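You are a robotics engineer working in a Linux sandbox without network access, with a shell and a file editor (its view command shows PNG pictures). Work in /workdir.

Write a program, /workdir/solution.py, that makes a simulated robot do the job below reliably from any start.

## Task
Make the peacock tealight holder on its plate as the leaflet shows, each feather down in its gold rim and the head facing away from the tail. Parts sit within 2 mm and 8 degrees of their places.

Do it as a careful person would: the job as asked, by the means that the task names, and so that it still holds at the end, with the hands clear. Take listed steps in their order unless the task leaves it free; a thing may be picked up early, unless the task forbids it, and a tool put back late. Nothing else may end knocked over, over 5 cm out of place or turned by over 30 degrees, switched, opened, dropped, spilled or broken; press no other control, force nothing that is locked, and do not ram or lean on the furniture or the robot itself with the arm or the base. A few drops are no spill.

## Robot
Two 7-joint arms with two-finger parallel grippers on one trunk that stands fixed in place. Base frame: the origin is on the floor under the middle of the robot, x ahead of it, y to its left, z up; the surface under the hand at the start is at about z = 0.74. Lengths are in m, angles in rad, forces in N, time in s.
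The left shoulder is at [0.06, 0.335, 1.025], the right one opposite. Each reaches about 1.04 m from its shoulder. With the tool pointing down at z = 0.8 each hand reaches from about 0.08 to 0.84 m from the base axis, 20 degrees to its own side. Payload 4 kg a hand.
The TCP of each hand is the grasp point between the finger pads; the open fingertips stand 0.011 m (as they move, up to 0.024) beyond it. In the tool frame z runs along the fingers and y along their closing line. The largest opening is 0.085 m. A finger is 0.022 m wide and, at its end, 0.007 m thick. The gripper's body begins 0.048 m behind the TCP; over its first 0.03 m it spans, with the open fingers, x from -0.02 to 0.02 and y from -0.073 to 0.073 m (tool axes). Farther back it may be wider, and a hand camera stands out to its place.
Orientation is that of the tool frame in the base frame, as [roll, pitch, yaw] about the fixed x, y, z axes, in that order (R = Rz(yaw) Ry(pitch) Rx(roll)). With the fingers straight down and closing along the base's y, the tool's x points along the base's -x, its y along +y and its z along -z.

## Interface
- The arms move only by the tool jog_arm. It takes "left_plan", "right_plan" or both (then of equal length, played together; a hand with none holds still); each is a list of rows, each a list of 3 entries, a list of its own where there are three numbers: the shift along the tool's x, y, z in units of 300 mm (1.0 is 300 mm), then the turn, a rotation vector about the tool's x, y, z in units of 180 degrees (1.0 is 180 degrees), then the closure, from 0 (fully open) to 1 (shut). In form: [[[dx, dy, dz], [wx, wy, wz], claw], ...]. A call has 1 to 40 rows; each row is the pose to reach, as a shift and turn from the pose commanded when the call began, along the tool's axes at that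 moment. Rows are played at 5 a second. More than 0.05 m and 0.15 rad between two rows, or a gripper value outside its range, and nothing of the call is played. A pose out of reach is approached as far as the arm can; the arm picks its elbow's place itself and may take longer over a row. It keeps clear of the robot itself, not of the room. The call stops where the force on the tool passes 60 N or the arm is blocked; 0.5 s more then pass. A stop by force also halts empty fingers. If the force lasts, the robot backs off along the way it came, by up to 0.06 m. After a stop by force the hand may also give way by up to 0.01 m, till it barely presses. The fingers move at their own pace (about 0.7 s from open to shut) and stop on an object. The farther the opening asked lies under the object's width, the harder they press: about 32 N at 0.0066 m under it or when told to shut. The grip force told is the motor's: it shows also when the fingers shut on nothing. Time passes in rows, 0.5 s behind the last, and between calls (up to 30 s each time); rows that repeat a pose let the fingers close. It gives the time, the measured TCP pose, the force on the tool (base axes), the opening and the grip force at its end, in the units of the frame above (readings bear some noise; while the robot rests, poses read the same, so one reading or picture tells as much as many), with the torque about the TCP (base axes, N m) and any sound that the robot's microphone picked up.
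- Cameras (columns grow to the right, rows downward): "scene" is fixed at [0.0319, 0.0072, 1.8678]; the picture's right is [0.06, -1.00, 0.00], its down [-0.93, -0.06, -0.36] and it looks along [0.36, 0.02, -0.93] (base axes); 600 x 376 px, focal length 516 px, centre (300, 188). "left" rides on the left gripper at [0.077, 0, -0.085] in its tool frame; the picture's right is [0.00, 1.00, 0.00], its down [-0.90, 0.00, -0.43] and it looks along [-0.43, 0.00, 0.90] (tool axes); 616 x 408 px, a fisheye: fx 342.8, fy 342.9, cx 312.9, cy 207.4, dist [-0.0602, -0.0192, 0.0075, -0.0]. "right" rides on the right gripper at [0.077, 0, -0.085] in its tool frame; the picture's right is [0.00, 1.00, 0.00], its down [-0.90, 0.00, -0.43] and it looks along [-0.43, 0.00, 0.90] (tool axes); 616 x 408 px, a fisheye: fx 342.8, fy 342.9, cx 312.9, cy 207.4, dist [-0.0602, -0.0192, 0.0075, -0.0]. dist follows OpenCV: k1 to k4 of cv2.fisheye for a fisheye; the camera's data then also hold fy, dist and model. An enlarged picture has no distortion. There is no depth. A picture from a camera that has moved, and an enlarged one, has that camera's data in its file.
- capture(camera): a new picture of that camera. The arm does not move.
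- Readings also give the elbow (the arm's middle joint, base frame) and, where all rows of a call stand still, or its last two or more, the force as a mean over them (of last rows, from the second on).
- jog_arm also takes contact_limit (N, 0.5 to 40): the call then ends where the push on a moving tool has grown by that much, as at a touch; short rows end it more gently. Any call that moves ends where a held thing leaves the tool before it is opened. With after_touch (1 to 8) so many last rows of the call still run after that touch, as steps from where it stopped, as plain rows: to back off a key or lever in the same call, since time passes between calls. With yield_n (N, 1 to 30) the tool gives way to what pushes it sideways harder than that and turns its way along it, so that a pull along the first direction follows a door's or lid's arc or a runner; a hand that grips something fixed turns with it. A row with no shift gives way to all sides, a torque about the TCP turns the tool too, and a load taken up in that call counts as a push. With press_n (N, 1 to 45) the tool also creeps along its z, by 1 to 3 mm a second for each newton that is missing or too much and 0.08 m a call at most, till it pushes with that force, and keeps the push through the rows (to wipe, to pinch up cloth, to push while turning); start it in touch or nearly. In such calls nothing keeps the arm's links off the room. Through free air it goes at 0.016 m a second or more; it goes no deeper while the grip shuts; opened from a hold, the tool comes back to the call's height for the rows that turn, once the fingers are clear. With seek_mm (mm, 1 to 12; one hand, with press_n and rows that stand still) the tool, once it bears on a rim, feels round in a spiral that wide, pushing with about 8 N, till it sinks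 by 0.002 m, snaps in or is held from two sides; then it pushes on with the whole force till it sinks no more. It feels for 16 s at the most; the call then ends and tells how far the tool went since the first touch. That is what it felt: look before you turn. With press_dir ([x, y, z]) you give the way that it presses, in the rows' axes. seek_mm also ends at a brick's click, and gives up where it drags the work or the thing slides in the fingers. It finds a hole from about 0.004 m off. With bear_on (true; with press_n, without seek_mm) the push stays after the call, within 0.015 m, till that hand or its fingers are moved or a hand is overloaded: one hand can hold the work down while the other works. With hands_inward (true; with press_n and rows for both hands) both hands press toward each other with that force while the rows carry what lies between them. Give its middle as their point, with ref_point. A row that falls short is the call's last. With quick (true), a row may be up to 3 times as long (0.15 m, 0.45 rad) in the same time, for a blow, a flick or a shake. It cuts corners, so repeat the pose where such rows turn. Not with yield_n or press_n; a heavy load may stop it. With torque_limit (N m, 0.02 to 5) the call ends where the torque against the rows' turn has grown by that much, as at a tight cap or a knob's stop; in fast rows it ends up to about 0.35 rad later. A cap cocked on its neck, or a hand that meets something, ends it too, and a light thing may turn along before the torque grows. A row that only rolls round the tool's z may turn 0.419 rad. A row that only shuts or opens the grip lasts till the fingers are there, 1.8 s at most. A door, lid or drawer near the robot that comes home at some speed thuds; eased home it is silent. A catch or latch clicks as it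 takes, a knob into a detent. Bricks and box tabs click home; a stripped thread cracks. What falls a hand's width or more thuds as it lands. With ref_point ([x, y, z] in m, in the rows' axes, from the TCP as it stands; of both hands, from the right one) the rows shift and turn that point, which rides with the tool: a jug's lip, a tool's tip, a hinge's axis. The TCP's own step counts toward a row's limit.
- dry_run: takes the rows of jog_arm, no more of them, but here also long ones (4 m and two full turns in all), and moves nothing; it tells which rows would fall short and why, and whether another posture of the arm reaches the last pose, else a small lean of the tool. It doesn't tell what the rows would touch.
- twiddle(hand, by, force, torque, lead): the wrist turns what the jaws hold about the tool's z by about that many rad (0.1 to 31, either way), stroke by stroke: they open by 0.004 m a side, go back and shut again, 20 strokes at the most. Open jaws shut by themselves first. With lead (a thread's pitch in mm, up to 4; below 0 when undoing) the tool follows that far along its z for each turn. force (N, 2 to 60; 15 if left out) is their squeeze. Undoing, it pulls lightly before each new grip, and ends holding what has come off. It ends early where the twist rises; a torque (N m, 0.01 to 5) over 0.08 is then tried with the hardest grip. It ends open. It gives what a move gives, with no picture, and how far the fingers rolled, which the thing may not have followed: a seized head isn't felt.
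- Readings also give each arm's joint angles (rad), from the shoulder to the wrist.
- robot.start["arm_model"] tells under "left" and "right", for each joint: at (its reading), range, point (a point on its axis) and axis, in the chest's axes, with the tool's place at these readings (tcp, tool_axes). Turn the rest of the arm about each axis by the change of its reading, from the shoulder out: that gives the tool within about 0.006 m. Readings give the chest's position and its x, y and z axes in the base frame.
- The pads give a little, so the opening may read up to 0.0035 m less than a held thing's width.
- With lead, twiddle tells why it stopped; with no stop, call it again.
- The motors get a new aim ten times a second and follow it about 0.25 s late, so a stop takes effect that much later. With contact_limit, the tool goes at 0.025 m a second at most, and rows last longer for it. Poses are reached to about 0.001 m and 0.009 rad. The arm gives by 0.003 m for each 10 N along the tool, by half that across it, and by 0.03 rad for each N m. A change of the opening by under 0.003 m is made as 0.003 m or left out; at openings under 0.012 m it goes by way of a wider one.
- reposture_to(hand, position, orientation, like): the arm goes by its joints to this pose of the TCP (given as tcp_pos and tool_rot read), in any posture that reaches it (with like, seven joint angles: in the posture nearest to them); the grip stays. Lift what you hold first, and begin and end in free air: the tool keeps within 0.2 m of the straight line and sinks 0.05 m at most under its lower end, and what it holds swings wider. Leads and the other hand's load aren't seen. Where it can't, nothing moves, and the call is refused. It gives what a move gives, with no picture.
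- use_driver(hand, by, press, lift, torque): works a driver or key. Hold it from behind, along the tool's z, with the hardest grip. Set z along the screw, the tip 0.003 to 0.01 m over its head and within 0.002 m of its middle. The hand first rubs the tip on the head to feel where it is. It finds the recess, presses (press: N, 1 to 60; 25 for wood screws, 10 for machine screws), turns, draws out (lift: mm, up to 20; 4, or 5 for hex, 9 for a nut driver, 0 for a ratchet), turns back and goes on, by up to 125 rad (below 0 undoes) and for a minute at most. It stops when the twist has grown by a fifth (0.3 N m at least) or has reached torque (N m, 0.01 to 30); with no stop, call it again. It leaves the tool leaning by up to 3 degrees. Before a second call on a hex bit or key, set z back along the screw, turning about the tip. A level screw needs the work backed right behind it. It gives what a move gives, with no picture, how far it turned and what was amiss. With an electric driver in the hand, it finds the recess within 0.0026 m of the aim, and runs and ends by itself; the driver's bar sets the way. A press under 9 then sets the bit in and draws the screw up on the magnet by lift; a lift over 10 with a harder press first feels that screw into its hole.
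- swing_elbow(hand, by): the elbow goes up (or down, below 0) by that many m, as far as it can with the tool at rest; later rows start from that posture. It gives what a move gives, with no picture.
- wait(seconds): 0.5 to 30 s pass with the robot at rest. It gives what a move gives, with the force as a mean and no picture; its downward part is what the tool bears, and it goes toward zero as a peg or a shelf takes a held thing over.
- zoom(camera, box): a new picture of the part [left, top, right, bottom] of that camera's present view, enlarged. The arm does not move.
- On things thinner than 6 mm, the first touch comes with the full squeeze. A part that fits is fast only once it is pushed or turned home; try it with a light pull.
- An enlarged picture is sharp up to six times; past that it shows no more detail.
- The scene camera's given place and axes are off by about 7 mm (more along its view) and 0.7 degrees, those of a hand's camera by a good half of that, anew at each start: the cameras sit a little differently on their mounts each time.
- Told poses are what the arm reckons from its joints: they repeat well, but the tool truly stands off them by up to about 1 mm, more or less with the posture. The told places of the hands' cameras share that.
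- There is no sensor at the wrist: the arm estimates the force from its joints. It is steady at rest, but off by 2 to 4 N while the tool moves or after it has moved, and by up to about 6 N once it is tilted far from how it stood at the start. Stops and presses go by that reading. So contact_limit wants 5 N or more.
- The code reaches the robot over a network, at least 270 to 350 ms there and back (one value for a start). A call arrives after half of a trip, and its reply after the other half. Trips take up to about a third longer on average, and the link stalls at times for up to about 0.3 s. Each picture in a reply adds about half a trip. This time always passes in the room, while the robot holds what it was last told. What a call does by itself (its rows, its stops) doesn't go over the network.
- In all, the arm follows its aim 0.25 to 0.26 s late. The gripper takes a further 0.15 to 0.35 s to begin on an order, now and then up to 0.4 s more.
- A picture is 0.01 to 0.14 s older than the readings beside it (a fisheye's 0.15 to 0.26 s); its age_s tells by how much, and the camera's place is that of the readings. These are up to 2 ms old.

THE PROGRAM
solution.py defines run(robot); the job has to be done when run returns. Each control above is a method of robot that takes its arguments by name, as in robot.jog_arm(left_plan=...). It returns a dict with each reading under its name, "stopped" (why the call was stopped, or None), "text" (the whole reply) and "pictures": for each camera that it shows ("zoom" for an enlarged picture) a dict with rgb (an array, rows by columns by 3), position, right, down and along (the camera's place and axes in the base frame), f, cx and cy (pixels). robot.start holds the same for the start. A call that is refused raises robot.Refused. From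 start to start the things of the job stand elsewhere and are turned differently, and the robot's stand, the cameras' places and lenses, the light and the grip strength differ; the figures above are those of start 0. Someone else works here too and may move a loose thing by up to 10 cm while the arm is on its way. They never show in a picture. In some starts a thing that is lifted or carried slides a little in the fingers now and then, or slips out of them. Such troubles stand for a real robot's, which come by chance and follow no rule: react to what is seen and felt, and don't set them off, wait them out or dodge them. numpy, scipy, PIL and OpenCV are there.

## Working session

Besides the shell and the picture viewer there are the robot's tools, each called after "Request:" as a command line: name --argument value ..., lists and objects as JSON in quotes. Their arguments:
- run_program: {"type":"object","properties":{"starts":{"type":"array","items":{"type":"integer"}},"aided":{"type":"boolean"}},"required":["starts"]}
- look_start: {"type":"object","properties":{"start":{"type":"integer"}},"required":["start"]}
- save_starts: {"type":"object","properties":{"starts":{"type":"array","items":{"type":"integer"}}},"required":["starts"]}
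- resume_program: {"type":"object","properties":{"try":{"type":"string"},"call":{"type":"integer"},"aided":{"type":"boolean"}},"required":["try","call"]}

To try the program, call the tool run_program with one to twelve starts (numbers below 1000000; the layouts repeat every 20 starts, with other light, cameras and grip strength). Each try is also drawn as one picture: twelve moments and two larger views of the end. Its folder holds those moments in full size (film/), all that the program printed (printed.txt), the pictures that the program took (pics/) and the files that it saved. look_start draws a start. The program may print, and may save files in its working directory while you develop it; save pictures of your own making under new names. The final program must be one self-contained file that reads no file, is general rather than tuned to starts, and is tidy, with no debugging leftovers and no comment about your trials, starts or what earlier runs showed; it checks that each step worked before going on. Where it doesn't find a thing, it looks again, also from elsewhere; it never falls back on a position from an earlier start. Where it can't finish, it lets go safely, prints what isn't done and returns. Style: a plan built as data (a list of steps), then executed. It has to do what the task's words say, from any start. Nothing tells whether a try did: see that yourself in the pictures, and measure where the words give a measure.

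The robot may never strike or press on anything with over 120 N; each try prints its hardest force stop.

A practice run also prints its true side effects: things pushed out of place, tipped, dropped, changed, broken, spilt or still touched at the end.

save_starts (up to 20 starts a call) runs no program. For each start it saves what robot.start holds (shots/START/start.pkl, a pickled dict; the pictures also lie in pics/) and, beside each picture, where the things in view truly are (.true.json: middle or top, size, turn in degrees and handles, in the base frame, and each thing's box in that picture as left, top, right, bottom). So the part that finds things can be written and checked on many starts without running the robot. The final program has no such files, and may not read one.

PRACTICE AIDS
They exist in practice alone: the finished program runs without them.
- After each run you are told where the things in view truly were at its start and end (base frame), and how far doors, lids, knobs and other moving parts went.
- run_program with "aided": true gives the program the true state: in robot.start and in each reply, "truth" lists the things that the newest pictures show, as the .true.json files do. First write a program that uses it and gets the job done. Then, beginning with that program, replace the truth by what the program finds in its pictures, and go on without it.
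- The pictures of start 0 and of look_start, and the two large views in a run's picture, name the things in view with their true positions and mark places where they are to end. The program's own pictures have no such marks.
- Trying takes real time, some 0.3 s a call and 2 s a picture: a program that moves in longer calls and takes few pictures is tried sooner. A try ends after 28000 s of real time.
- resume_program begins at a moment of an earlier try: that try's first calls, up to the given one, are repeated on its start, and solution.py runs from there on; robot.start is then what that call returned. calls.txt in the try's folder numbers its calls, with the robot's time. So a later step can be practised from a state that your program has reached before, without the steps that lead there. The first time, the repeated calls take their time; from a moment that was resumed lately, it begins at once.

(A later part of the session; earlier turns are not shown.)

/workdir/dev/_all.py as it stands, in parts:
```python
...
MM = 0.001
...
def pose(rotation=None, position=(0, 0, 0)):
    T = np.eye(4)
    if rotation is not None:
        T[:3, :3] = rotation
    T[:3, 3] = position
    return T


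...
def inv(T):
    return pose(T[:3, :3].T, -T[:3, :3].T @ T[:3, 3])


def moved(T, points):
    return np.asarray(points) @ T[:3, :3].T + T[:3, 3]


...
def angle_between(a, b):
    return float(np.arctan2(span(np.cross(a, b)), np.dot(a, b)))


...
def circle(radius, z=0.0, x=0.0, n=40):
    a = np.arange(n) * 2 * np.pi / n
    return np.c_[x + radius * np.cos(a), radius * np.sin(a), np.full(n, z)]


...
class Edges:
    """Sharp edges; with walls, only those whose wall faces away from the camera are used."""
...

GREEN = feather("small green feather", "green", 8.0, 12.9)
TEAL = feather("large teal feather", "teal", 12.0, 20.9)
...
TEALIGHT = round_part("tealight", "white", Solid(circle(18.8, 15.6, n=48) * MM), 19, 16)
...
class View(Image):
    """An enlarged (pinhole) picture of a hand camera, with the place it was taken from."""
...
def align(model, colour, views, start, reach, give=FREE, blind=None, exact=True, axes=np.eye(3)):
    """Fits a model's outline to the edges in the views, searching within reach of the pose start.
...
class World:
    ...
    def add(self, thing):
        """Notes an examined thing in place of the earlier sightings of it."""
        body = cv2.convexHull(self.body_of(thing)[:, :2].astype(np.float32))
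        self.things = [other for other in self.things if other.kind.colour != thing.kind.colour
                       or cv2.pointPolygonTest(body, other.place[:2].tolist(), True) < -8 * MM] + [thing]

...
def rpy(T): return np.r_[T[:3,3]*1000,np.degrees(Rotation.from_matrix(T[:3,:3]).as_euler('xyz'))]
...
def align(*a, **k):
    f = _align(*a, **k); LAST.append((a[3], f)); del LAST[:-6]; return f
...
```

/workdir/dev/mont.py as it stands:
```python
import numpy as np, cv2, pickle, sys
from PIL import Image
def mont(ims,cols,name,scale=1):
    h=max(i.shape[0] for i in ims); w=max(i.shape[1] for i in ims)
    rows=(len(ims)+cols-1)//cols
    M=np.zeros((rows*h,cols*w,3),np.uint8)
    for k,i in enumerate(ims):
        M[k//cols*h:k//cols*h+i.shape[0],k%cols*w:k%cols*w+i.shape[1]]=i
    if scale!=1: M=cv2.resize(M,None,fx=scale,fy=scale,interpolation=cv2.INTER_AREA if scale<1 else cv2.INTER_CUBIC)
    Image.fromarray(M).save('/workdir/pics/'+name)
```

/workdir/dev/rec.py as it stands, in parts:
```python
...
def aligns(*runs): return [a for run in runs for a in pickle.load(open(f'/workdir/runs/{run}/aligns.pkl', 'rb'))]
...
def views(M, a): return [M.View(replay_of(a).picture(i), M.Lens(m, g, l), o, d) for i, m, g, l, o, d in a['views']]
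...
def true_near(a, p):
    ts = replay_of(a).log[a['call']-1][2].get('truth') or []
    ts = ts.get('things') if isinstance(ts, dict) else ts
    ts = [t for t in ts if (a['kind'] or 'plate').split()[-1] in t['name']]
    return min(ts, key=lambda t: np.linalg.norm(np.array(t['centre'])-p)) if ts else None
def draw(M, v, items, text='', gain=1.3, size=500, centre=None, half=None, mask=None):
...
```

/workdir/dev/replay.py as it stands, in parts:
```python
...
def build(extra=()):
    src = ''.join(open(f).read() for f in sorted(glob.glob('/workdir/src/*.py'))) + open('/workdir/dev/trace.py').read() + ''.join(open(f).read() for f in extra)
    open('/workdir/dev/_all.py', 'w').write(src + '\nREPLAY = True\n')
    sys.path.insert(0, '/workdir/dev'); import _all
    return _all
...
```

View /workdir/pics/m.png

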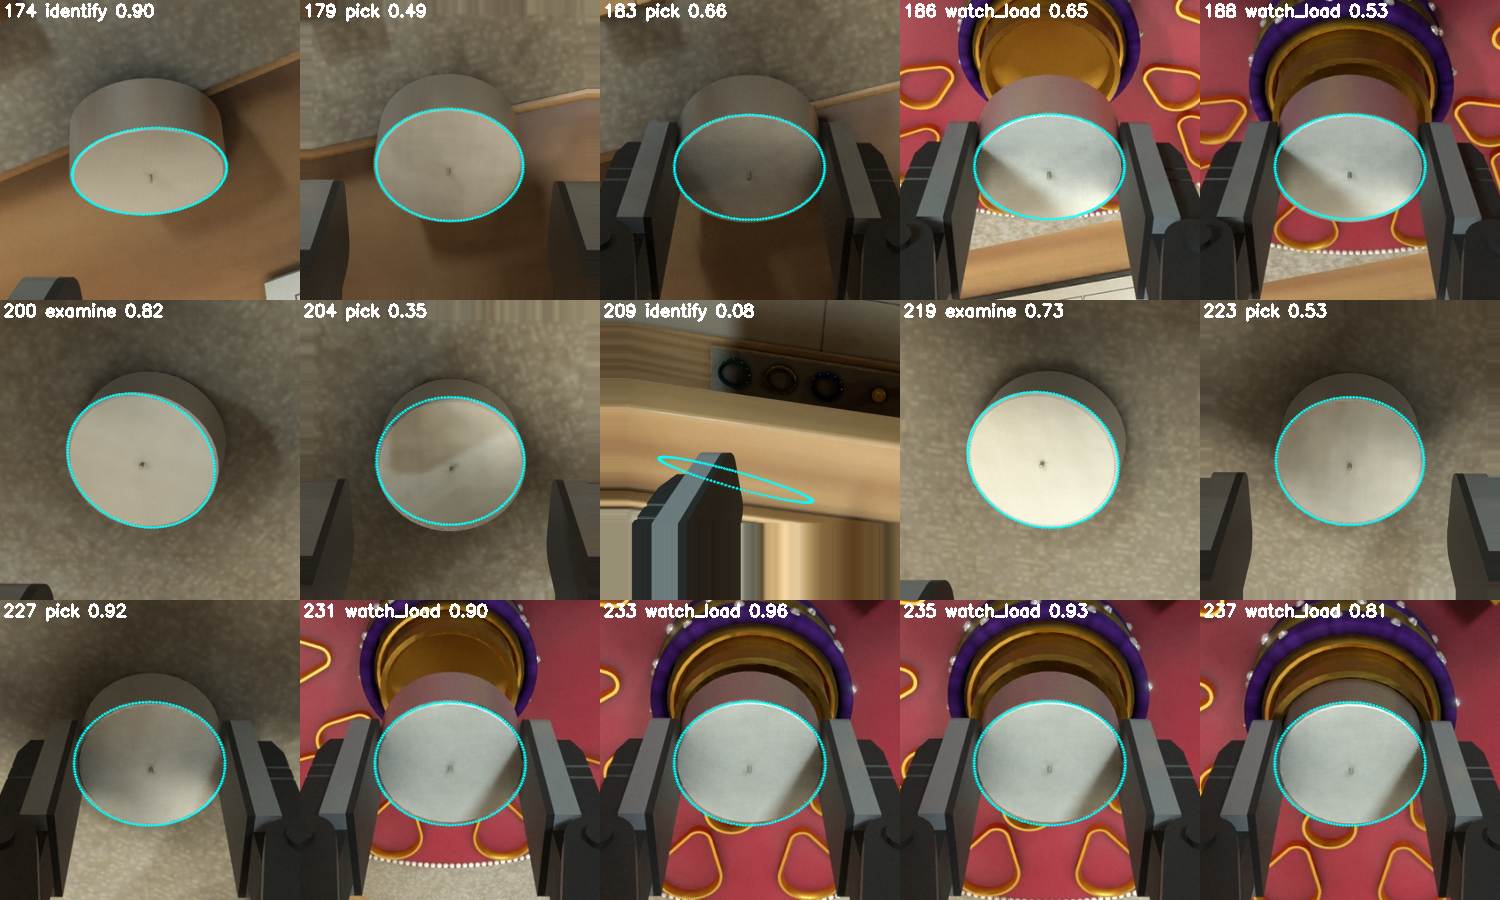

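```bash
cd /workdir/dev && cat > t2.py <<'E'
from rec import *
from mont import mont
M=build(); MM=.001
A=[a for a in aligns('017_start1','017_start2','017_start11') if a['kind']=='tealight']
def model(r,z,rb=19,zb=0.3):
    out=M.circle(1.0,n=100)
    pts=np.vstack([out*r+M.UP*z,out*r+M.UP*z,out*rb+M.UP*zb])*MM
    o=np.vstack([out,-out,-out])
    return M.Edges(pts,np.cross(M.UP,o),o,True)
ims=[];seen=set()
for a in A:
    key=(a['run'],a['views'][0][0])
    best=max((b for b in A if (b['run'],b['views'][0][0])==key),key=lambda b:b['support'])
    if key in seen: continue
    seen.add(key); a=best
    if a['who'][1] in('fit_seated',) or a['support']<0.1: continue
    t=true_near(a,a['pose'][:3,3]); vs=views(M,a)
    s=f"{a['run'][9:]} {a['call']} {a['who'][1][:5]} s{a['support']:.2f} t{t['tilt']}"
    for r,z in ((18.8,15.6),(19,16)):
      for st,reach in ((a['pose'],1.5*MM),(a['start'],a['reach'])):
        give=M.FREE if len(vs)>1 else M.SLIDING
        f=M.align(model(r,z),'any',vs,st,reach,give,M.View.gripper)
        mid=M.moved(f.pose,M.TEALIGHT.middle)
        s+=f" | {f.support:.2f} {(mid-t['centre'])*1000} {M.angle_between(f.pose[:3,2],M.UP)/M.DEG:.0f}"
    print(s)
    if a['who'][1]!='watch_load': ims.append(draw(M,vs[0],[(model(r,z),f.pose)],f"{a['call']} {a['who'][1]} {f.support:.2f}",size=300,centre=M.moved(a['pose'],M.TEALIGHT.middle),half=0.035,gain=1.2))
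mont(ims[:20],5,'m.png')
E
python t2.py
```

```text
1 210 ident s0.84 t0 | 0.66 [-1.2  0.8 -0.5] 1 | 0.74 [-1.   0.7 -0.1] 1 | 0.75 [-1.1  0.7 -0.4] 1 | 0.82 [-1.1  0.8 -0.7] 1
1 215 pick s0.41 t0 | 0.86 [-1.2  0.7 -0.1] 0 | 0.87 [-1.2  0.7 -0.1] 0 | 0.94 [-0.6  0.9 -0.1] 0 | 0.92 [-0.6  0.9 -0.1] 0
1 220 exami s0.88 t0 | 0.74 [-0.5  0.3  0.5] 1 | 0.71 [-0.6  0.3  0.4] 1 | 0.76 [-0.6  0.3 -0.3] 0 | 0.76 [-0.6  0.3 -0.3] 0
1 225 pick s0.72 t0 | 0.88 [-1.   0.6 -0.1] 0 | 0.89 [-1.   0.6 -0.1] 0 | 0.90 [-0.5  0.5 -0.1] 0 | 0.86 [-0.5  0.5 -0.1] 0
1 229 pick s0.73 t0 | 0.81 [-1.   0.7  0.1] 0 | 0.81 [-1.   0.7  0.1] 0 | 0.82 [-0.7  0.6  0.1] 0 | 0.82 [-0.7  0.6  0.1] 0
1 234 watch s0.70 t0 | 0.73 [-0.4  0.2  0.1] 0 | 0.71 [-0.4  0.2  0.1] 0 | 0.64 [-0.6  0.2  0.1] 0 | 0.74 [ 0.  -0.1  0.1] 0
1 236 watch s0.82 t0 | 0.87 [-1.   0.2 -0.6] 0 | 0.88 [-1.   0.2 -0.6] 0 | 0.88 [-0.7  0.1 -0.6] 0 | 0.88 [-0.7  0.1 -0.6] 0
1 238 watch s0.86 t0 | 0.89 [-0.4  0.5 -0.2] 0 | 0.89 [-0.4  0.5 -0.2] 0 | 0.91 [-0.1  0.4 -0.2] 0 | 0.91 [-0.1  0.4 -0.2] 0
1 240 watch s0.70 t0 | 0.80 [-0.6  0.2 -0.7] 0 | 0.80 [-0.6  0.2 -0.7] 0 | 0.83 [-0.3  0.1 -0.7] 0 | 0.84 [-0.3  0.1 -0.7] 0
1 242 watch s0.79 t0 | 0.85 [-1.2  0.2  0.4] 0 | 0.85 [-1.2  0.2  0.4] 0 | 0.86 [-0.9  0.1  0.4] 0 | 0.86 [-0.9  0.1  0.4] 0
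1 244 watch s0.81 t0 | 0.73 [-0.   0.4 -0.2] 0 | 0.75 [-0.   0.4 -0.2] 0 | 0.72 [ 0.2 -0.1 -0.2] 0 | 0.70 [ 0.2 -0.1 -0.2] 0
2 188 ident s0.85 t0 | 0.91 [ 1.1 -0.  -0.1] 1 | 0.91 [ 1.1  0.  -0.1] 1 | 0.97 [ 0.9  0.  -0.7] 0 | 0.95 [ 1.  -0.  -0.6] 1
2 219 exami s0.75 t0 | 0.47 [ 2.  -0.6 -2.1] 8 | 0.80 [ 0.9 -0.2 -1. ] 1 | 0.99 [ 1.  -0.3 -1.9] 1 | 0.99 [ 1.  -0.4 -1.9] 1
2 223 pick s0.47 t0 | 0.60 [ 1.2 -0.1 -1.3] 5 | 0.61 [ 1.1 -0.2 -1.3] 5 | 0.57 [ 1.1 -0.  -1.3] 5 | 0.58 [ 1.1  0.  -1.3] 5
2 227 pick s0.58 t0 | 0.75 [ 1.3  0.  -1.2] 5 | 0.75 [ 1.3  0.  -1.3] 5 | 0.65 [ 1.4 -0.1 -1.2] 5 | 0.63 [ 1.5 -0.1 -1.3] 5
2 230 watch s0.64 t5 | 0.81 [ 2.  -0.2 -1. ] 0 | 0.81 [ 2.  -0.1 -1. ] 0 | 0.84 [ 1.8 -0.1 -1. ] 0 | 0.84 [ 1.8 -0.1 -1. ] 0
2 232 watch s0.69 t5 | 0.78 [ 1.8  0.1 -1.3] 0 | 0.82 [ 1.8 -0.  -1.3] 0 | 0.87 [ 1.6  0.1 -1.3] 0 | 0.87 [ 1.6  0.2 -1.3] 0
2 234 watch s0.67 t5 | 0.71 [ 1.8  0.2 -1. ] 0 | 0.83 [ 1.8  0.1 -1. ] 0 | 0.87 [ 1.6  0.3 -1. ] 0 | 0.86 [ 1.6  0.3 -1. ] 0
2 236 watch s0.71 t5 | 0.60 [ 1.3 -0.7 -1. ] 0 | 0.51 [ 2.2  1.1 -1. ] 0 | 0.72 [ 0.5 -0.2 -1. ] 0 | 0.69 [ 0.5 -0.2 -1. ] 0
11 174 ident s0.90 t31 | 0.92 [ 1.5 -0.7 -1. ] 32 | 0.92 [ 1.5 -0.7 -0.9] 31 | 0.91 [ 1.4 -0.8 -1.6] 32 | 0.92 [ 1.3 -0.7 -1.4] 32
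11 179 pick s0.49 t31 | 0.74 [ 1.3 -0.5 -1.2] 32 | 0.74 [ 1.3 -0.5 -1.2] 32 | 0.82 [ 1.2 -0.9 -1.2] 32 | 0.85 [ 1.2 -0.8 -1.2] 32
11 183 pick s0.66 t30 | 0.67 [ 1.6 -0.4 -1.1] 32 | 0.66 [ 1.6 -0.4 -1.1] 32 | 0.92 [ 1.6 -0.4 -1.1] 32 | 0.91 [ 1.6 -0.4 -1.1] 32
11 186 watch s0.65 t1 | 0.71 [ 1.6 -0.8 -1.1] 0 | 0.69 [ 1.6 -0.8 -1.1] 0 | 0.78 [ 1.5 -0.8 -1.1] 0 | 0.80 [ 1.6 -0.9 -1.1] 0
11 188 watch s0.53 t2 | 0.69 [ 1.6 -1.  -1.4] 0 | 0.65 [ 1.6 -1.  -1.4] 0 | 0.91 [ 1.7 -1.  -1.4] 0 | 0.96 [ 1.6 -1.  -1.4] 0
11 200 exami s0.82 t0 | 0.84 [-0.1 -0.3  0.6] 3 | 0.83 [ 0.  -0.3  0.3] 1 | 1.00 [ 0.1 -0.4 -0.6] 0 | 1.00 [ 0.1 -0.4 -0.6] 0
11 204 pick s0.35 t0 | 0.71 [ 0.1 -0.8  0.3] 5 | 0.73 [ 0.1 -0.7  0.3] 5 | 0.73 [ 0.2 -0.5  0.3] 5 | 0.73 [ 0.2 -0.5  0.3] 5
11 219 exami s0.73 t0 | 0.77 [-0.2 -0.3  0.8] 2 | 0.79 [-0.2 -0.3  0.8] 2 | 0.86 [ 0.  -0.3  0.2] 1 | 0.87 [ 0.  -0.3  0.2] 1
11 223 pick s0.53 t0 | 0.88 [ 0.2 -0.5  0.5] 0 | 0.92 [ 0.2 -0.5  0.5] 0 | 0.98 [-0.2 -0.7  0.5] 0 | 0.94 [-0.2 -0.7  0.5] 0
11 227 pick s0.92 t0 | 0.92 [ 0.1 -0.5  0.8] 0 | 0.93 [ 0.1 -0.5  0.8] 0 | 0.96 [-0.3 -0.7  0.8] 0 | 1.00 [-0.4 -0.7  0.8] 0
11 231 watch s0.90 t0 | 0.97 [ 1.1 -0.3  1.2] 0 | 0.96 [ 1.1 -0.3  1.2] 0 | 0.92 [ 0.9 -0.6  1.2] 0 | 0.92 [ 0.9 -0.6  1.2] 0
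11 233 watch s0.96 t0 | 0.97 [1.  0.1 1.1] 0 | 0.97 [1.  0.1 1.1] 0 | 0.92 [ 0.8 -0.2  1.1] 0 | 0.91 [ 0.8 -0.2  1.1] 0
11 235 watch s0.93 t0 | 0.96 [ 0.7 -0.2  1.1] 0 | 0.96 [ 0.7 -0.2  1.1] 0 | 0.93 [ 0.5 -0.5  1.1] 0 | 0.93 [ 0.5 -0.5  1.1] 0
11 237 watch s0.81 t0 | 0.77 [ 0.8 -0.1  0.7] 0 | 0.75 [ 0.9 -0.3  0.7] 0 | 0.65 [ 0.3 -0.5  0.7] 0 | 0.68 [ 0.3 -0.5  0.7] 0
```

```bash
cd /workdir/dev && cat > t3.py <<'E'
from rec import *
from mont import mont
M=build(); MM=.001
ims=[]
for run in ('017_start1','017_start2','017_start11'):
  A=[a for a in aligns(run) if a['who'][0]=='track_plate' and a['load'] and 'head' in a['load'][0]]
  for n,a in enumerate(A):
    print(run[4:],a['call'],round(a['support'],2),a['count'],M.rpy(M.inv(a['start'])@a['pose'])[[0,1,5]],M.rpy(a['pose'])[[0,1,5]])
    if n in (0,1) or a['call'] in(351,352,353,354):
        v=views(M,a)[0]
        ims.append(draw(M,v,[(M.PLATE_EDGES,a['pose'])],f"{run[4:]} {a['call']} {a['support']:.2f}",size=420,gain=1.2))
mont(ims[:8],4,'m.png')
E
python t3.py
```

```text
start1 267 1.0 53 [-0.3  0.3  0. ] [ 402.5 -175.4   -0. ]
start1 269 1.0 35 [ 0.2  0.2 -0. ] [ 402.6 -175.2   -0.1]
start1 271 1.0 38 [-0.1 -0.1  0. ] [ 402.5 -175.3   -0.1]
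start1 273 1.0 32 [0.1 0.1 0.1] [ 402.6 -175.2    0. ]
start2 259 1.0 36 [0.2 0.5 0. ] [506.3 -23.9  -0.1]
start2 261 1.0 25 [ 0.1 -0.2  0. ] [506.4 -24.2  -0.1]
start11 287 0.87 70 [ 0.8  0.4 -0.2] [447.1 -76.2   0. ]
start11 289 0.91 43 [0.1 0.5 0. ] [447.2 -75.7   0. ]
start11 294 0.83 71 [-0.1 -0.5  0.1] [447.2 -76.2   0.1]
start11 296 0.87 45 [-0.3 -3.3 -0. ] [446.9 -79.6   0.1]
start11 298 0.82 45 [ 0.2  0.2 -0.1] [447.1 -79.4  -0. ]
start11 300 0.84 44 [-0.1  0.3 -0.2] [446.9 -79.1  -0.2]
start11 302 0.9 42 [-0.1 -0.8 -0.1] [446.8 -79.9  -0.3]
start11 307 0.88 74 [0.2 4.  0.2] [447.1 -75.9  -0.1]
start11 309 0.84 45 [-0.1 -3.3 -0.1] [447.  -79.1  -0.2]
start11 311 0.91 43 [-0.1 -0.3 -0.1] [447.  -79.5  -0.4]
start11 313 0.77 43 [ 0.2  0.4 -0.1] [447.1 -79.1  -0.5]
start11 315 0.89 44 [ 0.  -0.9 -0. ] [447.1 -80.   -0.5]
start11 320 0.84 74 [-0.4  3.5  0.5] [446.8 -76.4  -0. ]
start11 322 0.93 44 [0.1 0.4 0.1] [446.9 -76.1   0.1]
start11 324 0.88 42 [ 0.2 -2.9 -0.1] [447. -79.  -0.]
start11 326 0.88 43 [-0.1 -0.1 -0.1] [447.  -79.1  -0.1]
start11 353 1.0 42 [-0.   2.4  0.1] [446.9 -76.7   0. ]
start11 355 1.0 26 [-0.1  0.1  0. ] [446.9 -76.6   0. ]
```

View /workdir/pics/m.png

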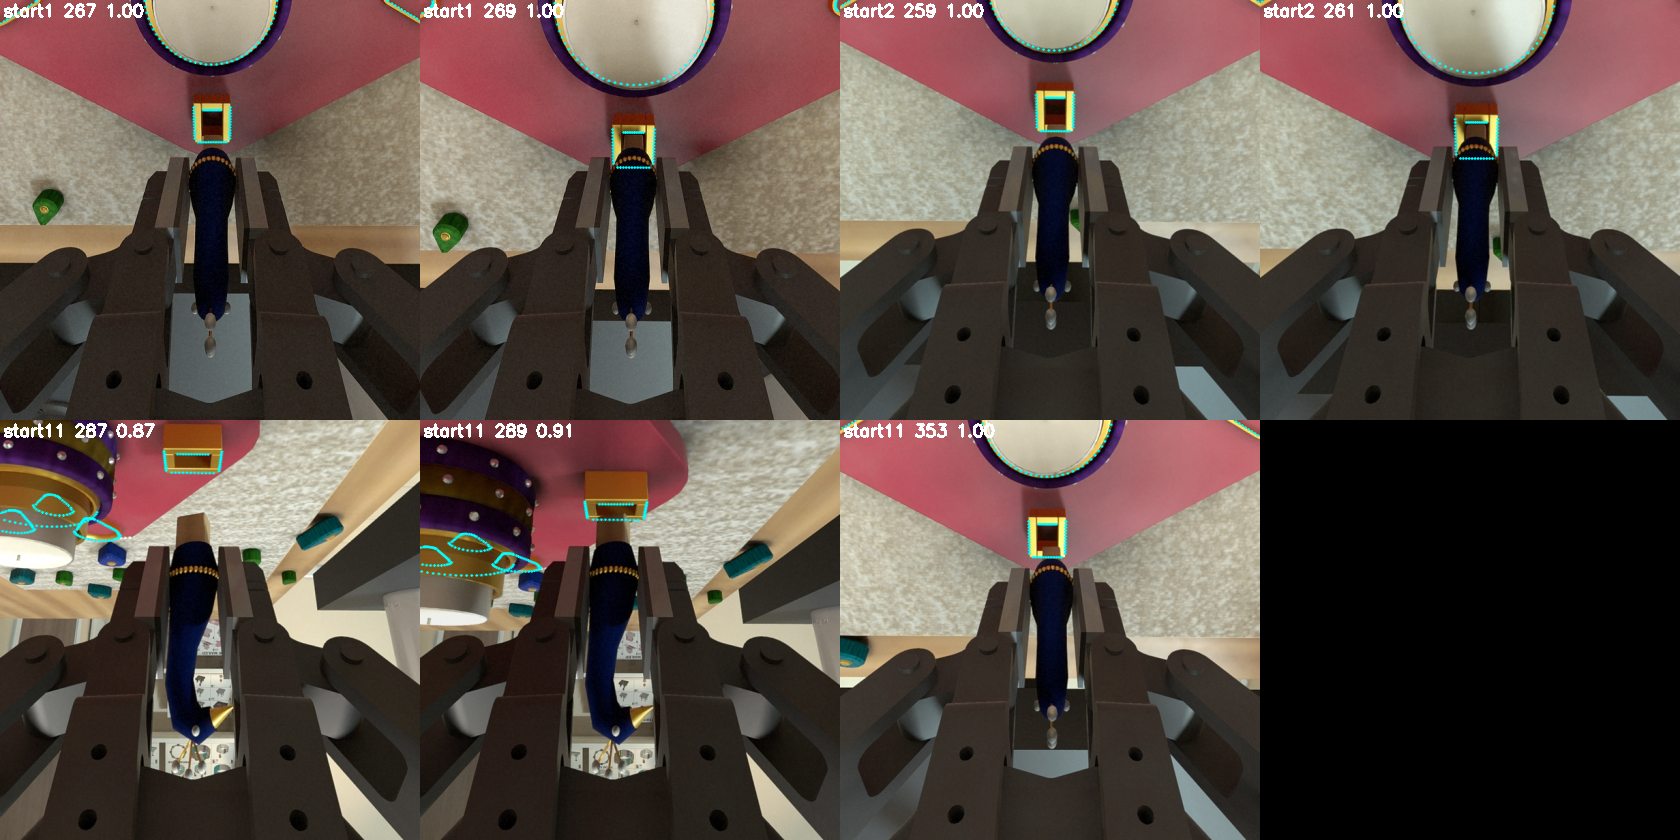

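```bash
cd /workdir/dev && grep -v "^      " ../runs/016_start4/trace.txt | awk -F'[][ ]+' '$2>=150 && $2<=330' | grep -v "track_plate True" | sed 's/  */ /g; s/small green feather/green/g' | cut -c1-210
```

```text
[ 150 325] measure_load s1.00 d[0.1 0.1] yaw1.0 mid [-3.7 0. 22.7] TRUE small green [-18.1 38.6 28.5] yaw-38 tilt0 
[ 152 327] measure_load s1.00 d[0.1 0.1] yaw1.0 mid [-3.7 0. 22.7] TRUE small green [-16.5 38.5 29.5] yaw-37 tilt0 
[ 152 327] line_up True off [ 0.5 -0.1 6.1 0.5 -0.1 0. ] aim-tcp [ 0.2 -0.1 0.2] 
[ 154 330] measure_load s1.00 d[0.3 0.2] yaw0.2 mid [-3.5 0.1 22.7] TRUE small green [-16.7 38.7 23.8] yaw-37 tilt0 
[ 154 330] insert True off [ 0.2 -0. 0.4 0.5 -0.1 -0.8] force [ 1.9 -0.8 0.6] 
[ 161 339] inspect green in inner rim 3: True [ 0.7 -0.2 -1. -0.6 0.2 -0.4] 0.84 0.79 0.88 0.88 0.93 0.93 TRUE small green [17. 38.7 5.6] yaw143 tilt0 
[ 161 339] attempt ==== green in inner rim 3 True 
[ 166 345] examine right green [285.9 195.6 747.5] s0.80 n7 -> green [ 286.5 198.7 740.5 -0. 0. -127. ] s0.89 n1 mid [284.3 195.7 745.5] TRUE small green [285. 196. 746.] yaw53 tilt0 
[ 166 345] choose_grasp none 
[ 169 355] STOPPED jog_arm stopped in row 15 (right hand): the force on the tool changed by as much as was asked; the commanded pose now lies on the row's line, as far along as the tool got
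[ 171 360] STOPPED jog_arm stopped in row 3 (right hand): the held thing left the tool; the commanded pose is now the measured one
[ 171 360] drag green [ 261.5 198.7 740.5 -0. 0. -127. ] s0.89 n1 
[ 171 360] attempt ==== green in inner rim 4 False 
[ 180 386] examine left green [609.1 208.9 747. ] s0.80 n5 -> green [603.2 214.7 748. -90.2 25.3 -94.3] s0.91 n1 mid [608.8 210.9 746.4] TRUE large teal f [668. 168. 746.] yaw137 tilt0 
[ 180 386] choose_grasp left w12 gap3.5 lean90 cost34.3 [-14. -23.5 11.9 102. 0. 143.2] tool [ 615.3 216.4 775.2 -167.8 11.5 85.9] 
[ 187 399] measure_load s0.85 d[-2.9 -0.5] yaw-11.6 mid [-2.8 -0.6 33.3] TRUE large teal f [-38.9 62.8 26. ] yaw51 tilt0 
[ 188 401] pick opening 11.2 F 14.1 load [-13.1 -28.8 6.8 91.3 9.4 154.9] 
[ 188 401] insert False off [-236.1 -130.7 15.2 -98.8 11.7 34.8] force [-1.5 2.7 -1.9] 
[ 188 401] route left 4 legs 
[ 197 426] lay_down green [466.7 161.6 759.4] s0.80 n2 
[ 197 426] attempt ==== green in inner rim 4 False 
[ 206 451] examine left green [466.7 161.6 759.4] s0.80 n2 -> green [462.1 165.5 758.9 -89.1 25.1 -52.9] s0.87 n1 mid [468.8 166.3 757.4] TRUE large blue f [544. 165. 757.] yaw12 tilt0 
[ 206 451] choose_grasp right w12 gap3.5 lean90 cost26.8 [-20.9 -13.4 6. 90. 0. 123.2] tool [458.7 179.5 780. 179.1 31.7 126.2] 
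[ 216 478] measure_load s0.96 d[-1.4 -1.9] yaw0.0 mid [-3.6 -2. 29.1] TRUE large blue f [-42.3 59.1 53.7] yaw-115 tilt0 
[ 217 480] pick opening 11.6 F 13.7 load [-21.4 -12.9 -2.4 70.7 12.7 121. ] 
[ 217 480] insert False off [ -95.1 -179.8 19.2 -99.2 23.5 65. ] force [ 2.9 -1.4 -1.4] 
[ 223 495] lay_down green [467.6 160.8 762.4] s0.80 n2 
[ 223 495] attempt ==== green in inner rim 4 False 
[ 231 512] examine right green [467.6 160.8 762.4] s0.80 n2 -> green [463.6 166.6 758.7 -89.9 26.2 -66.4] s0.93 n1 mid [470.4 165.9 757. ] TRUE large blue f [544. 165. 757.] yaw12 tilt0 
[ 231 512] choose_grasp left w12 gap3.5 lean90 cost26.7 [-20.9 -13.4 6. -90. 0. -56.8] tool [ 464. 180.7 779.9 -179.9 -30.6 -66.4] 
[ 240 536] measure_load s1.00 d[ 5.3 -0.1] yaw11.3 mid [ 7.3 0. 21.7] TRUE large blue f [ 27.6 -66.5 43.7] yaw79 tilt0 
[ 241 538] pick opening 11.2 F 14.5 load [-19.1 -1.4 6.3 -91.4 -0.9 -68.1] 
[ 241 538] insert False off [ -98.4 -177.7 26.9 -87.6 37.3 76.6] force [-0.2 2.5 -2.6] 
[ 249 562] lay_down green [466. 159.5 766.3] s0.80 n2 
[ 249 562] attempt ==== green in inner rim 4 False 
[ 257 579] examine left green [466. 159.5 766.3] s0.80 n2 -> green [463.5 169.2 758.4 -90. 24.9 -40. ] s0.96 n1 mid [469.9 171.6 756.9] TRUE large blue f [544. 165. 757.] yaw12 tilt0 
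[ 257 579] choose_grasp right w12 gap3.5 lean90 cost26.8 [-20.9 -13.4 6. 90. 0. 123.2] tool [ 457.1 182.4 779.4 -179.9 32. 140.1] 
[ 266 607] measure_load s1.00 d[14. 0.4] yaw-0.0 mid [11.4 0.3 9.8] TRUE large blue f [-55.2 42.4 59.9] yaw-129 tilt0 
[ 267 609] pick opening 11.6 F 14.2 load [ 1.7 -14.9 5.6 95.8 -4.8 122.9] 
[ 267 609] insert False off [ -93.2 -200.5 25.1 -87.6 25. 111.1] force [-0.4 -2.2 -0.3] 
[ 273 625] lay_down green [467. 161.2 774.9] s0.80 n2 
[ 273 625] attempt ==== green in inner rim 4 False 
[ 282 642] examine right green [467. 161.2 774.9] s0.80 n2 -> green [475.8 153.4 758.5 -90.1 25.5 -71.7] s0.97 n1 mid [482.4 152.1 756.9] TRUE large blue f [544. 165. 757.] yaw12 tilt0 
[ 282 642] choose_grasp left w12 gap3.5 lean90 cost26.8 [-20.9 -13.4 6. -90. 0. -56.8] tool [477.4 167.8 779.6 179.9 -31.3 -71.7] 
[ 291 665] measure_load s1.00 d[1.9 0.2] yaw5.4 mid [ 4.3 0.3 25.4] TRUE large blue f [ 7.6 -61.2 32.3] yaw84 tilt0 
[ 292 667] pick opening 11.6 F 16.2 load [-20.8 -8. 4.7 -86.3 1.2 -62.1] 
[ 292 667] insert False off [ -99.7 -160.5 23.1 -94.3 30.7 67. ] force [1. 4.3 0.2] 
[ 292 667] route left 4 legs 
[ 301 692] lay_down green [466.6 160. 763.3] s0.80 n2 
[ 301 692] attempt ==== green in inner rim 4 False 
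[ 309 709] examine left green [466.6 160. 763.3] s0.80 n2 -> green [462.8 167.6 757.9 -90.1 24.4 -46.4] s0.96 n1 mid [469.4 169.2 756.4] TRUE large blue f [544. 165. 757.] yaw12 tilt0 
[ 309 709] choose_grasp left w12 gap3.5 lean90 cost28.0 [-18.2 -16.9 6. 90. 0. 133.2] tool [ 460.6 178.7 780.8 -179.9 22.4 133.7] 
[ 316 723] measure_load s1.00 d[-1.1 -0.1] yaw-0.3 mid [-3.9 -0.2 28.7] TRUE large blue f [-53.6 50.3 48.4] yaw-123 tilt0 
[ 317 725] pick opening 11.6 F 13.7 load [-19.8 -16.9 6.2 90.6 3.1 133.4] 
[ 317 725] insert False off [ -97.9 -178.9 17.1 -88.2 24. 94.9] force [ 2.7 2. -0.4] 
[ 324 743] lay_down green [471.1 159.7 762.4] s0.80 n2 
[ 324 743] attempt ==== green in inner rim 4 False 
```

```bash
cd /workdir/runs && for r in 01[3-6]_*; do grep -v "^      " $r/trace.txt | grep -B4 -A2 "lay_down.*feather" | grep "choose_grasp\|examine\|lay_down" | sed 's/  */ /g; s/small green feather/green/g; s/large \(teal\|blue\) feather/\1/g; s/TRUE.*//' | sed 's/examine.*->/ex/' | cut -c1-150 | head -14 | sed "s/^/$r /"; done | grep -v 016_start4; cat ../dev/exp2.py | head -40; ls ../shots | head -30
```

```text
013_start1 [ 132 380] lay_down teal [ 423.7 -359.7 751.6 0.2 -0. -29.8] s0.80 n2 
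013_start1 [ 138 387] ex teal [ 423.8 -359.6 751. -0. -0. -29.9] s0.96 n1 mid [ 428.8 -362.4 756.9] 
013_start5 [ 51 174] choose_grasp left w12 gap3.5 lean90 cost37.7 [-12.3 -24.3 11.9 102. 0. 153.2] tool [ 325.4 -199.9 774.3 -167.5 0.4 -77.5] 
013_start5 [ 67 217] lay_down green [ 417.1 -267.2 761.5] s0.80 n2 
013_start5 [ 73 228] ex green [ 410.8 -261.2 751.6 -0. 0. -80.9] s1.00 n1 mid [ 411.4 -264.9 756.5] 
015_start1 [ 339 721] lay_down blue [ 434.1 -359.8 751.3 -0.1 -0.2 -30.7] s0.80 n2 
015_start1 [ 345 728] ex blue [ 433.7 -359.6 750.9 -0. 0. -31.1] s1.00 n1 mid [ 438.6 -362.6 757.3] 
015_start1 [ 392 876] lay_down blue [ 434.3 -359.7 751.1 0.1 0.1 -30.7] s0.80 n2 
015_start1 [ 398 883] ex blue [ 433.8 -359.3 750.9 0. -0. -30.3] s1.00 n1 mid [ 438.7 -362.2 756.9] 
015_start1 [ 445 1032] lay_down blue [ 433.7 -359.6 750.9 0. 0. -30.3] s0.80 n2 
015_start1 [ 451 1039] ex blue [ 434.1 -359.5 750.9 -0. -0. -30.3] s0.92 n1 mid [ 439. -362.4 757.5] 
015_start1 [ 498 1188] lay_down blue [ 433.7 -359.8 750.8 0.1 0. -30.3] s0.80 n2 
015_start1 [ 504 1195] ex blue [ 433.9 -359.5 750.9 0. -0. -30.3] s1.00 n1 mid [ 438.8 -362.4 757. ] 
015_start1 [ 551 1343] lay_down blue [ 434. -359.6 751. -0. 0.1 -30.4] s0.80 n2 
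015_start1 [ 557 1350] ex blue [ 433.5 -359.6 750.9 -0. 0. -30.3] s1.00 n1 mid [ 438.5 -362.4 756.8] 
015_start1 [ 604 1499] lay_down blue [ 434.1 -359.8 751.3 -0.1 0.1 -30.5] s0.80 n2 
015_start1 [ 610 1506] ex blue [ 433.8 -359.7 750.9 -0. 0. -30.8] s1.00 n1 mid [ 438.7 -362.6 756.9] 
015_start1 [ 657 1655] lay_down blue [ 433.8 -359.6 751.4 0. 0.1 -29.9] s0.80 n2 
015_start1 [ 663 1662] ex blue [ 433.8 -360. 750.9 -0. 0. -29.9] s1.00 n1 mid [ 438.8 -362.8 756.8] 
016_start1 [ 293 572] lay_down teal [313.6 16. 751.7 0. -0.1 -89.9] s0.80 n2 
016_start1 [ 299 578] ex teal [313.9 16.5 750.9 -0. -0. -87.8] s0.97 n1 mid [314.1 10.8 756.8] 
016_start1 [ 299 578] choose_grasp right w24 gap3.5 lean0 cost-1.8 [ 0. 0. 28.4 180. 0. 180. ] tool [ 313.9 16.5 779.4 -180. 0. 92.2] 
016_start2 [ 356 690] lay_down blue [563.7 163.3 768.3] s0.80 n2 
016_start2 [ 362 701] ex blue [553.7 147.8 761. 90. 27.1 82.3] s0.96 n1 mid [560.3 152.1 758.4] 
016_start2 [ 362 701] choose_grasp left w12 gap3.5 lean90 cost24.8 [ -12.1 23.9 6. -90. 0. -153.2] tool [ 559.7 147.1 787.8 -180. -0.3 -97.7] 
016_start2 [ 377 735] lay_down blue [563. 160.3 760.7] s0.80 n2 
016_start2 [ 384 746] ex blue [552.3 150.2 750.7 0. 0. 80.8] s1.00 n1 mid [553.2 155.9 755.5] 
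PLAN[:] = PLAN[12:15]
ATTEMPTS = 5
COUNT = [0]
_ins = Builder.insert
def ringtruth(b):
    r = LOG[-1][2]; ts = r['truth']; ts = ts['things'] if isinstance(ts, dict) else ts
    return [(round(t['centre'][2]*1000), t['tilt']) for t in ts if 'bangle' in t['name'] and span(np.array(t['centre'][:2])-b.world.plate[:2,3]) < 0.02]
def insert(self, arm, slot):
    v = (COUNT[0] + int(self.arms[0].robot.start['left_tcp_pos'][0]*1e4)) % 3; COUNT[0] += 1
    world = self.world
    tool = seating_pose(arm, arm.load, self.target(slot), world.relief(), -0.5 * MM)
    if tool is None: return False
    self.travel(arm, raised(tool, 25 * MM))
    self.line_up(arm, slot, 2 * MM)
    off = inv(arm.tcp)[:3,:3] @ ((arm.tcp @ arm.load.pose)[:3,3] - self.target(slot)[:3,3]) * 1000
    if v:
        arm.set_opening(60.5 * MM); arm.glide(arm.aim, rest=3)
        arm.look(self.target(slot)[:3,3], 0.06)
        say('EXP relaxed', arm.opening*1000, LOG[-2][2].get(arm.side+'_gripper_force'), ringtruth(self))
    if v == 1:
        arm.glide(raised(arm.aim, -8*MM), pace=1*MM, rest=1, contact_limit=TOUCH)
        arm.look(self.target(slot)[:3,3], 0.06)
        say('EXP pushed', arm.force, ringtruth(self))
    arm.set_opening(68 * MM)
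    arm.look(self.target(slot)[:3,3], 0.06)
    say('EXP variant', v, slot.where, 'off', off, ringtruth(self))
    return True
Builder.insert = insert
def execute(builder, plan):
    for slot in plan:
        for _ in range(ATTEMPTS):
            try: builder.attempt(slot)
            except Trouble as trouble:
                print(f"{slot}: {trouble}"); builder.free_hands(slot)
            if slot in builder.world.seated: break
        else: return
0
1
10
11
12
13
14
15
16
17
18
19
2
3
4
5
6
7
8
9
```

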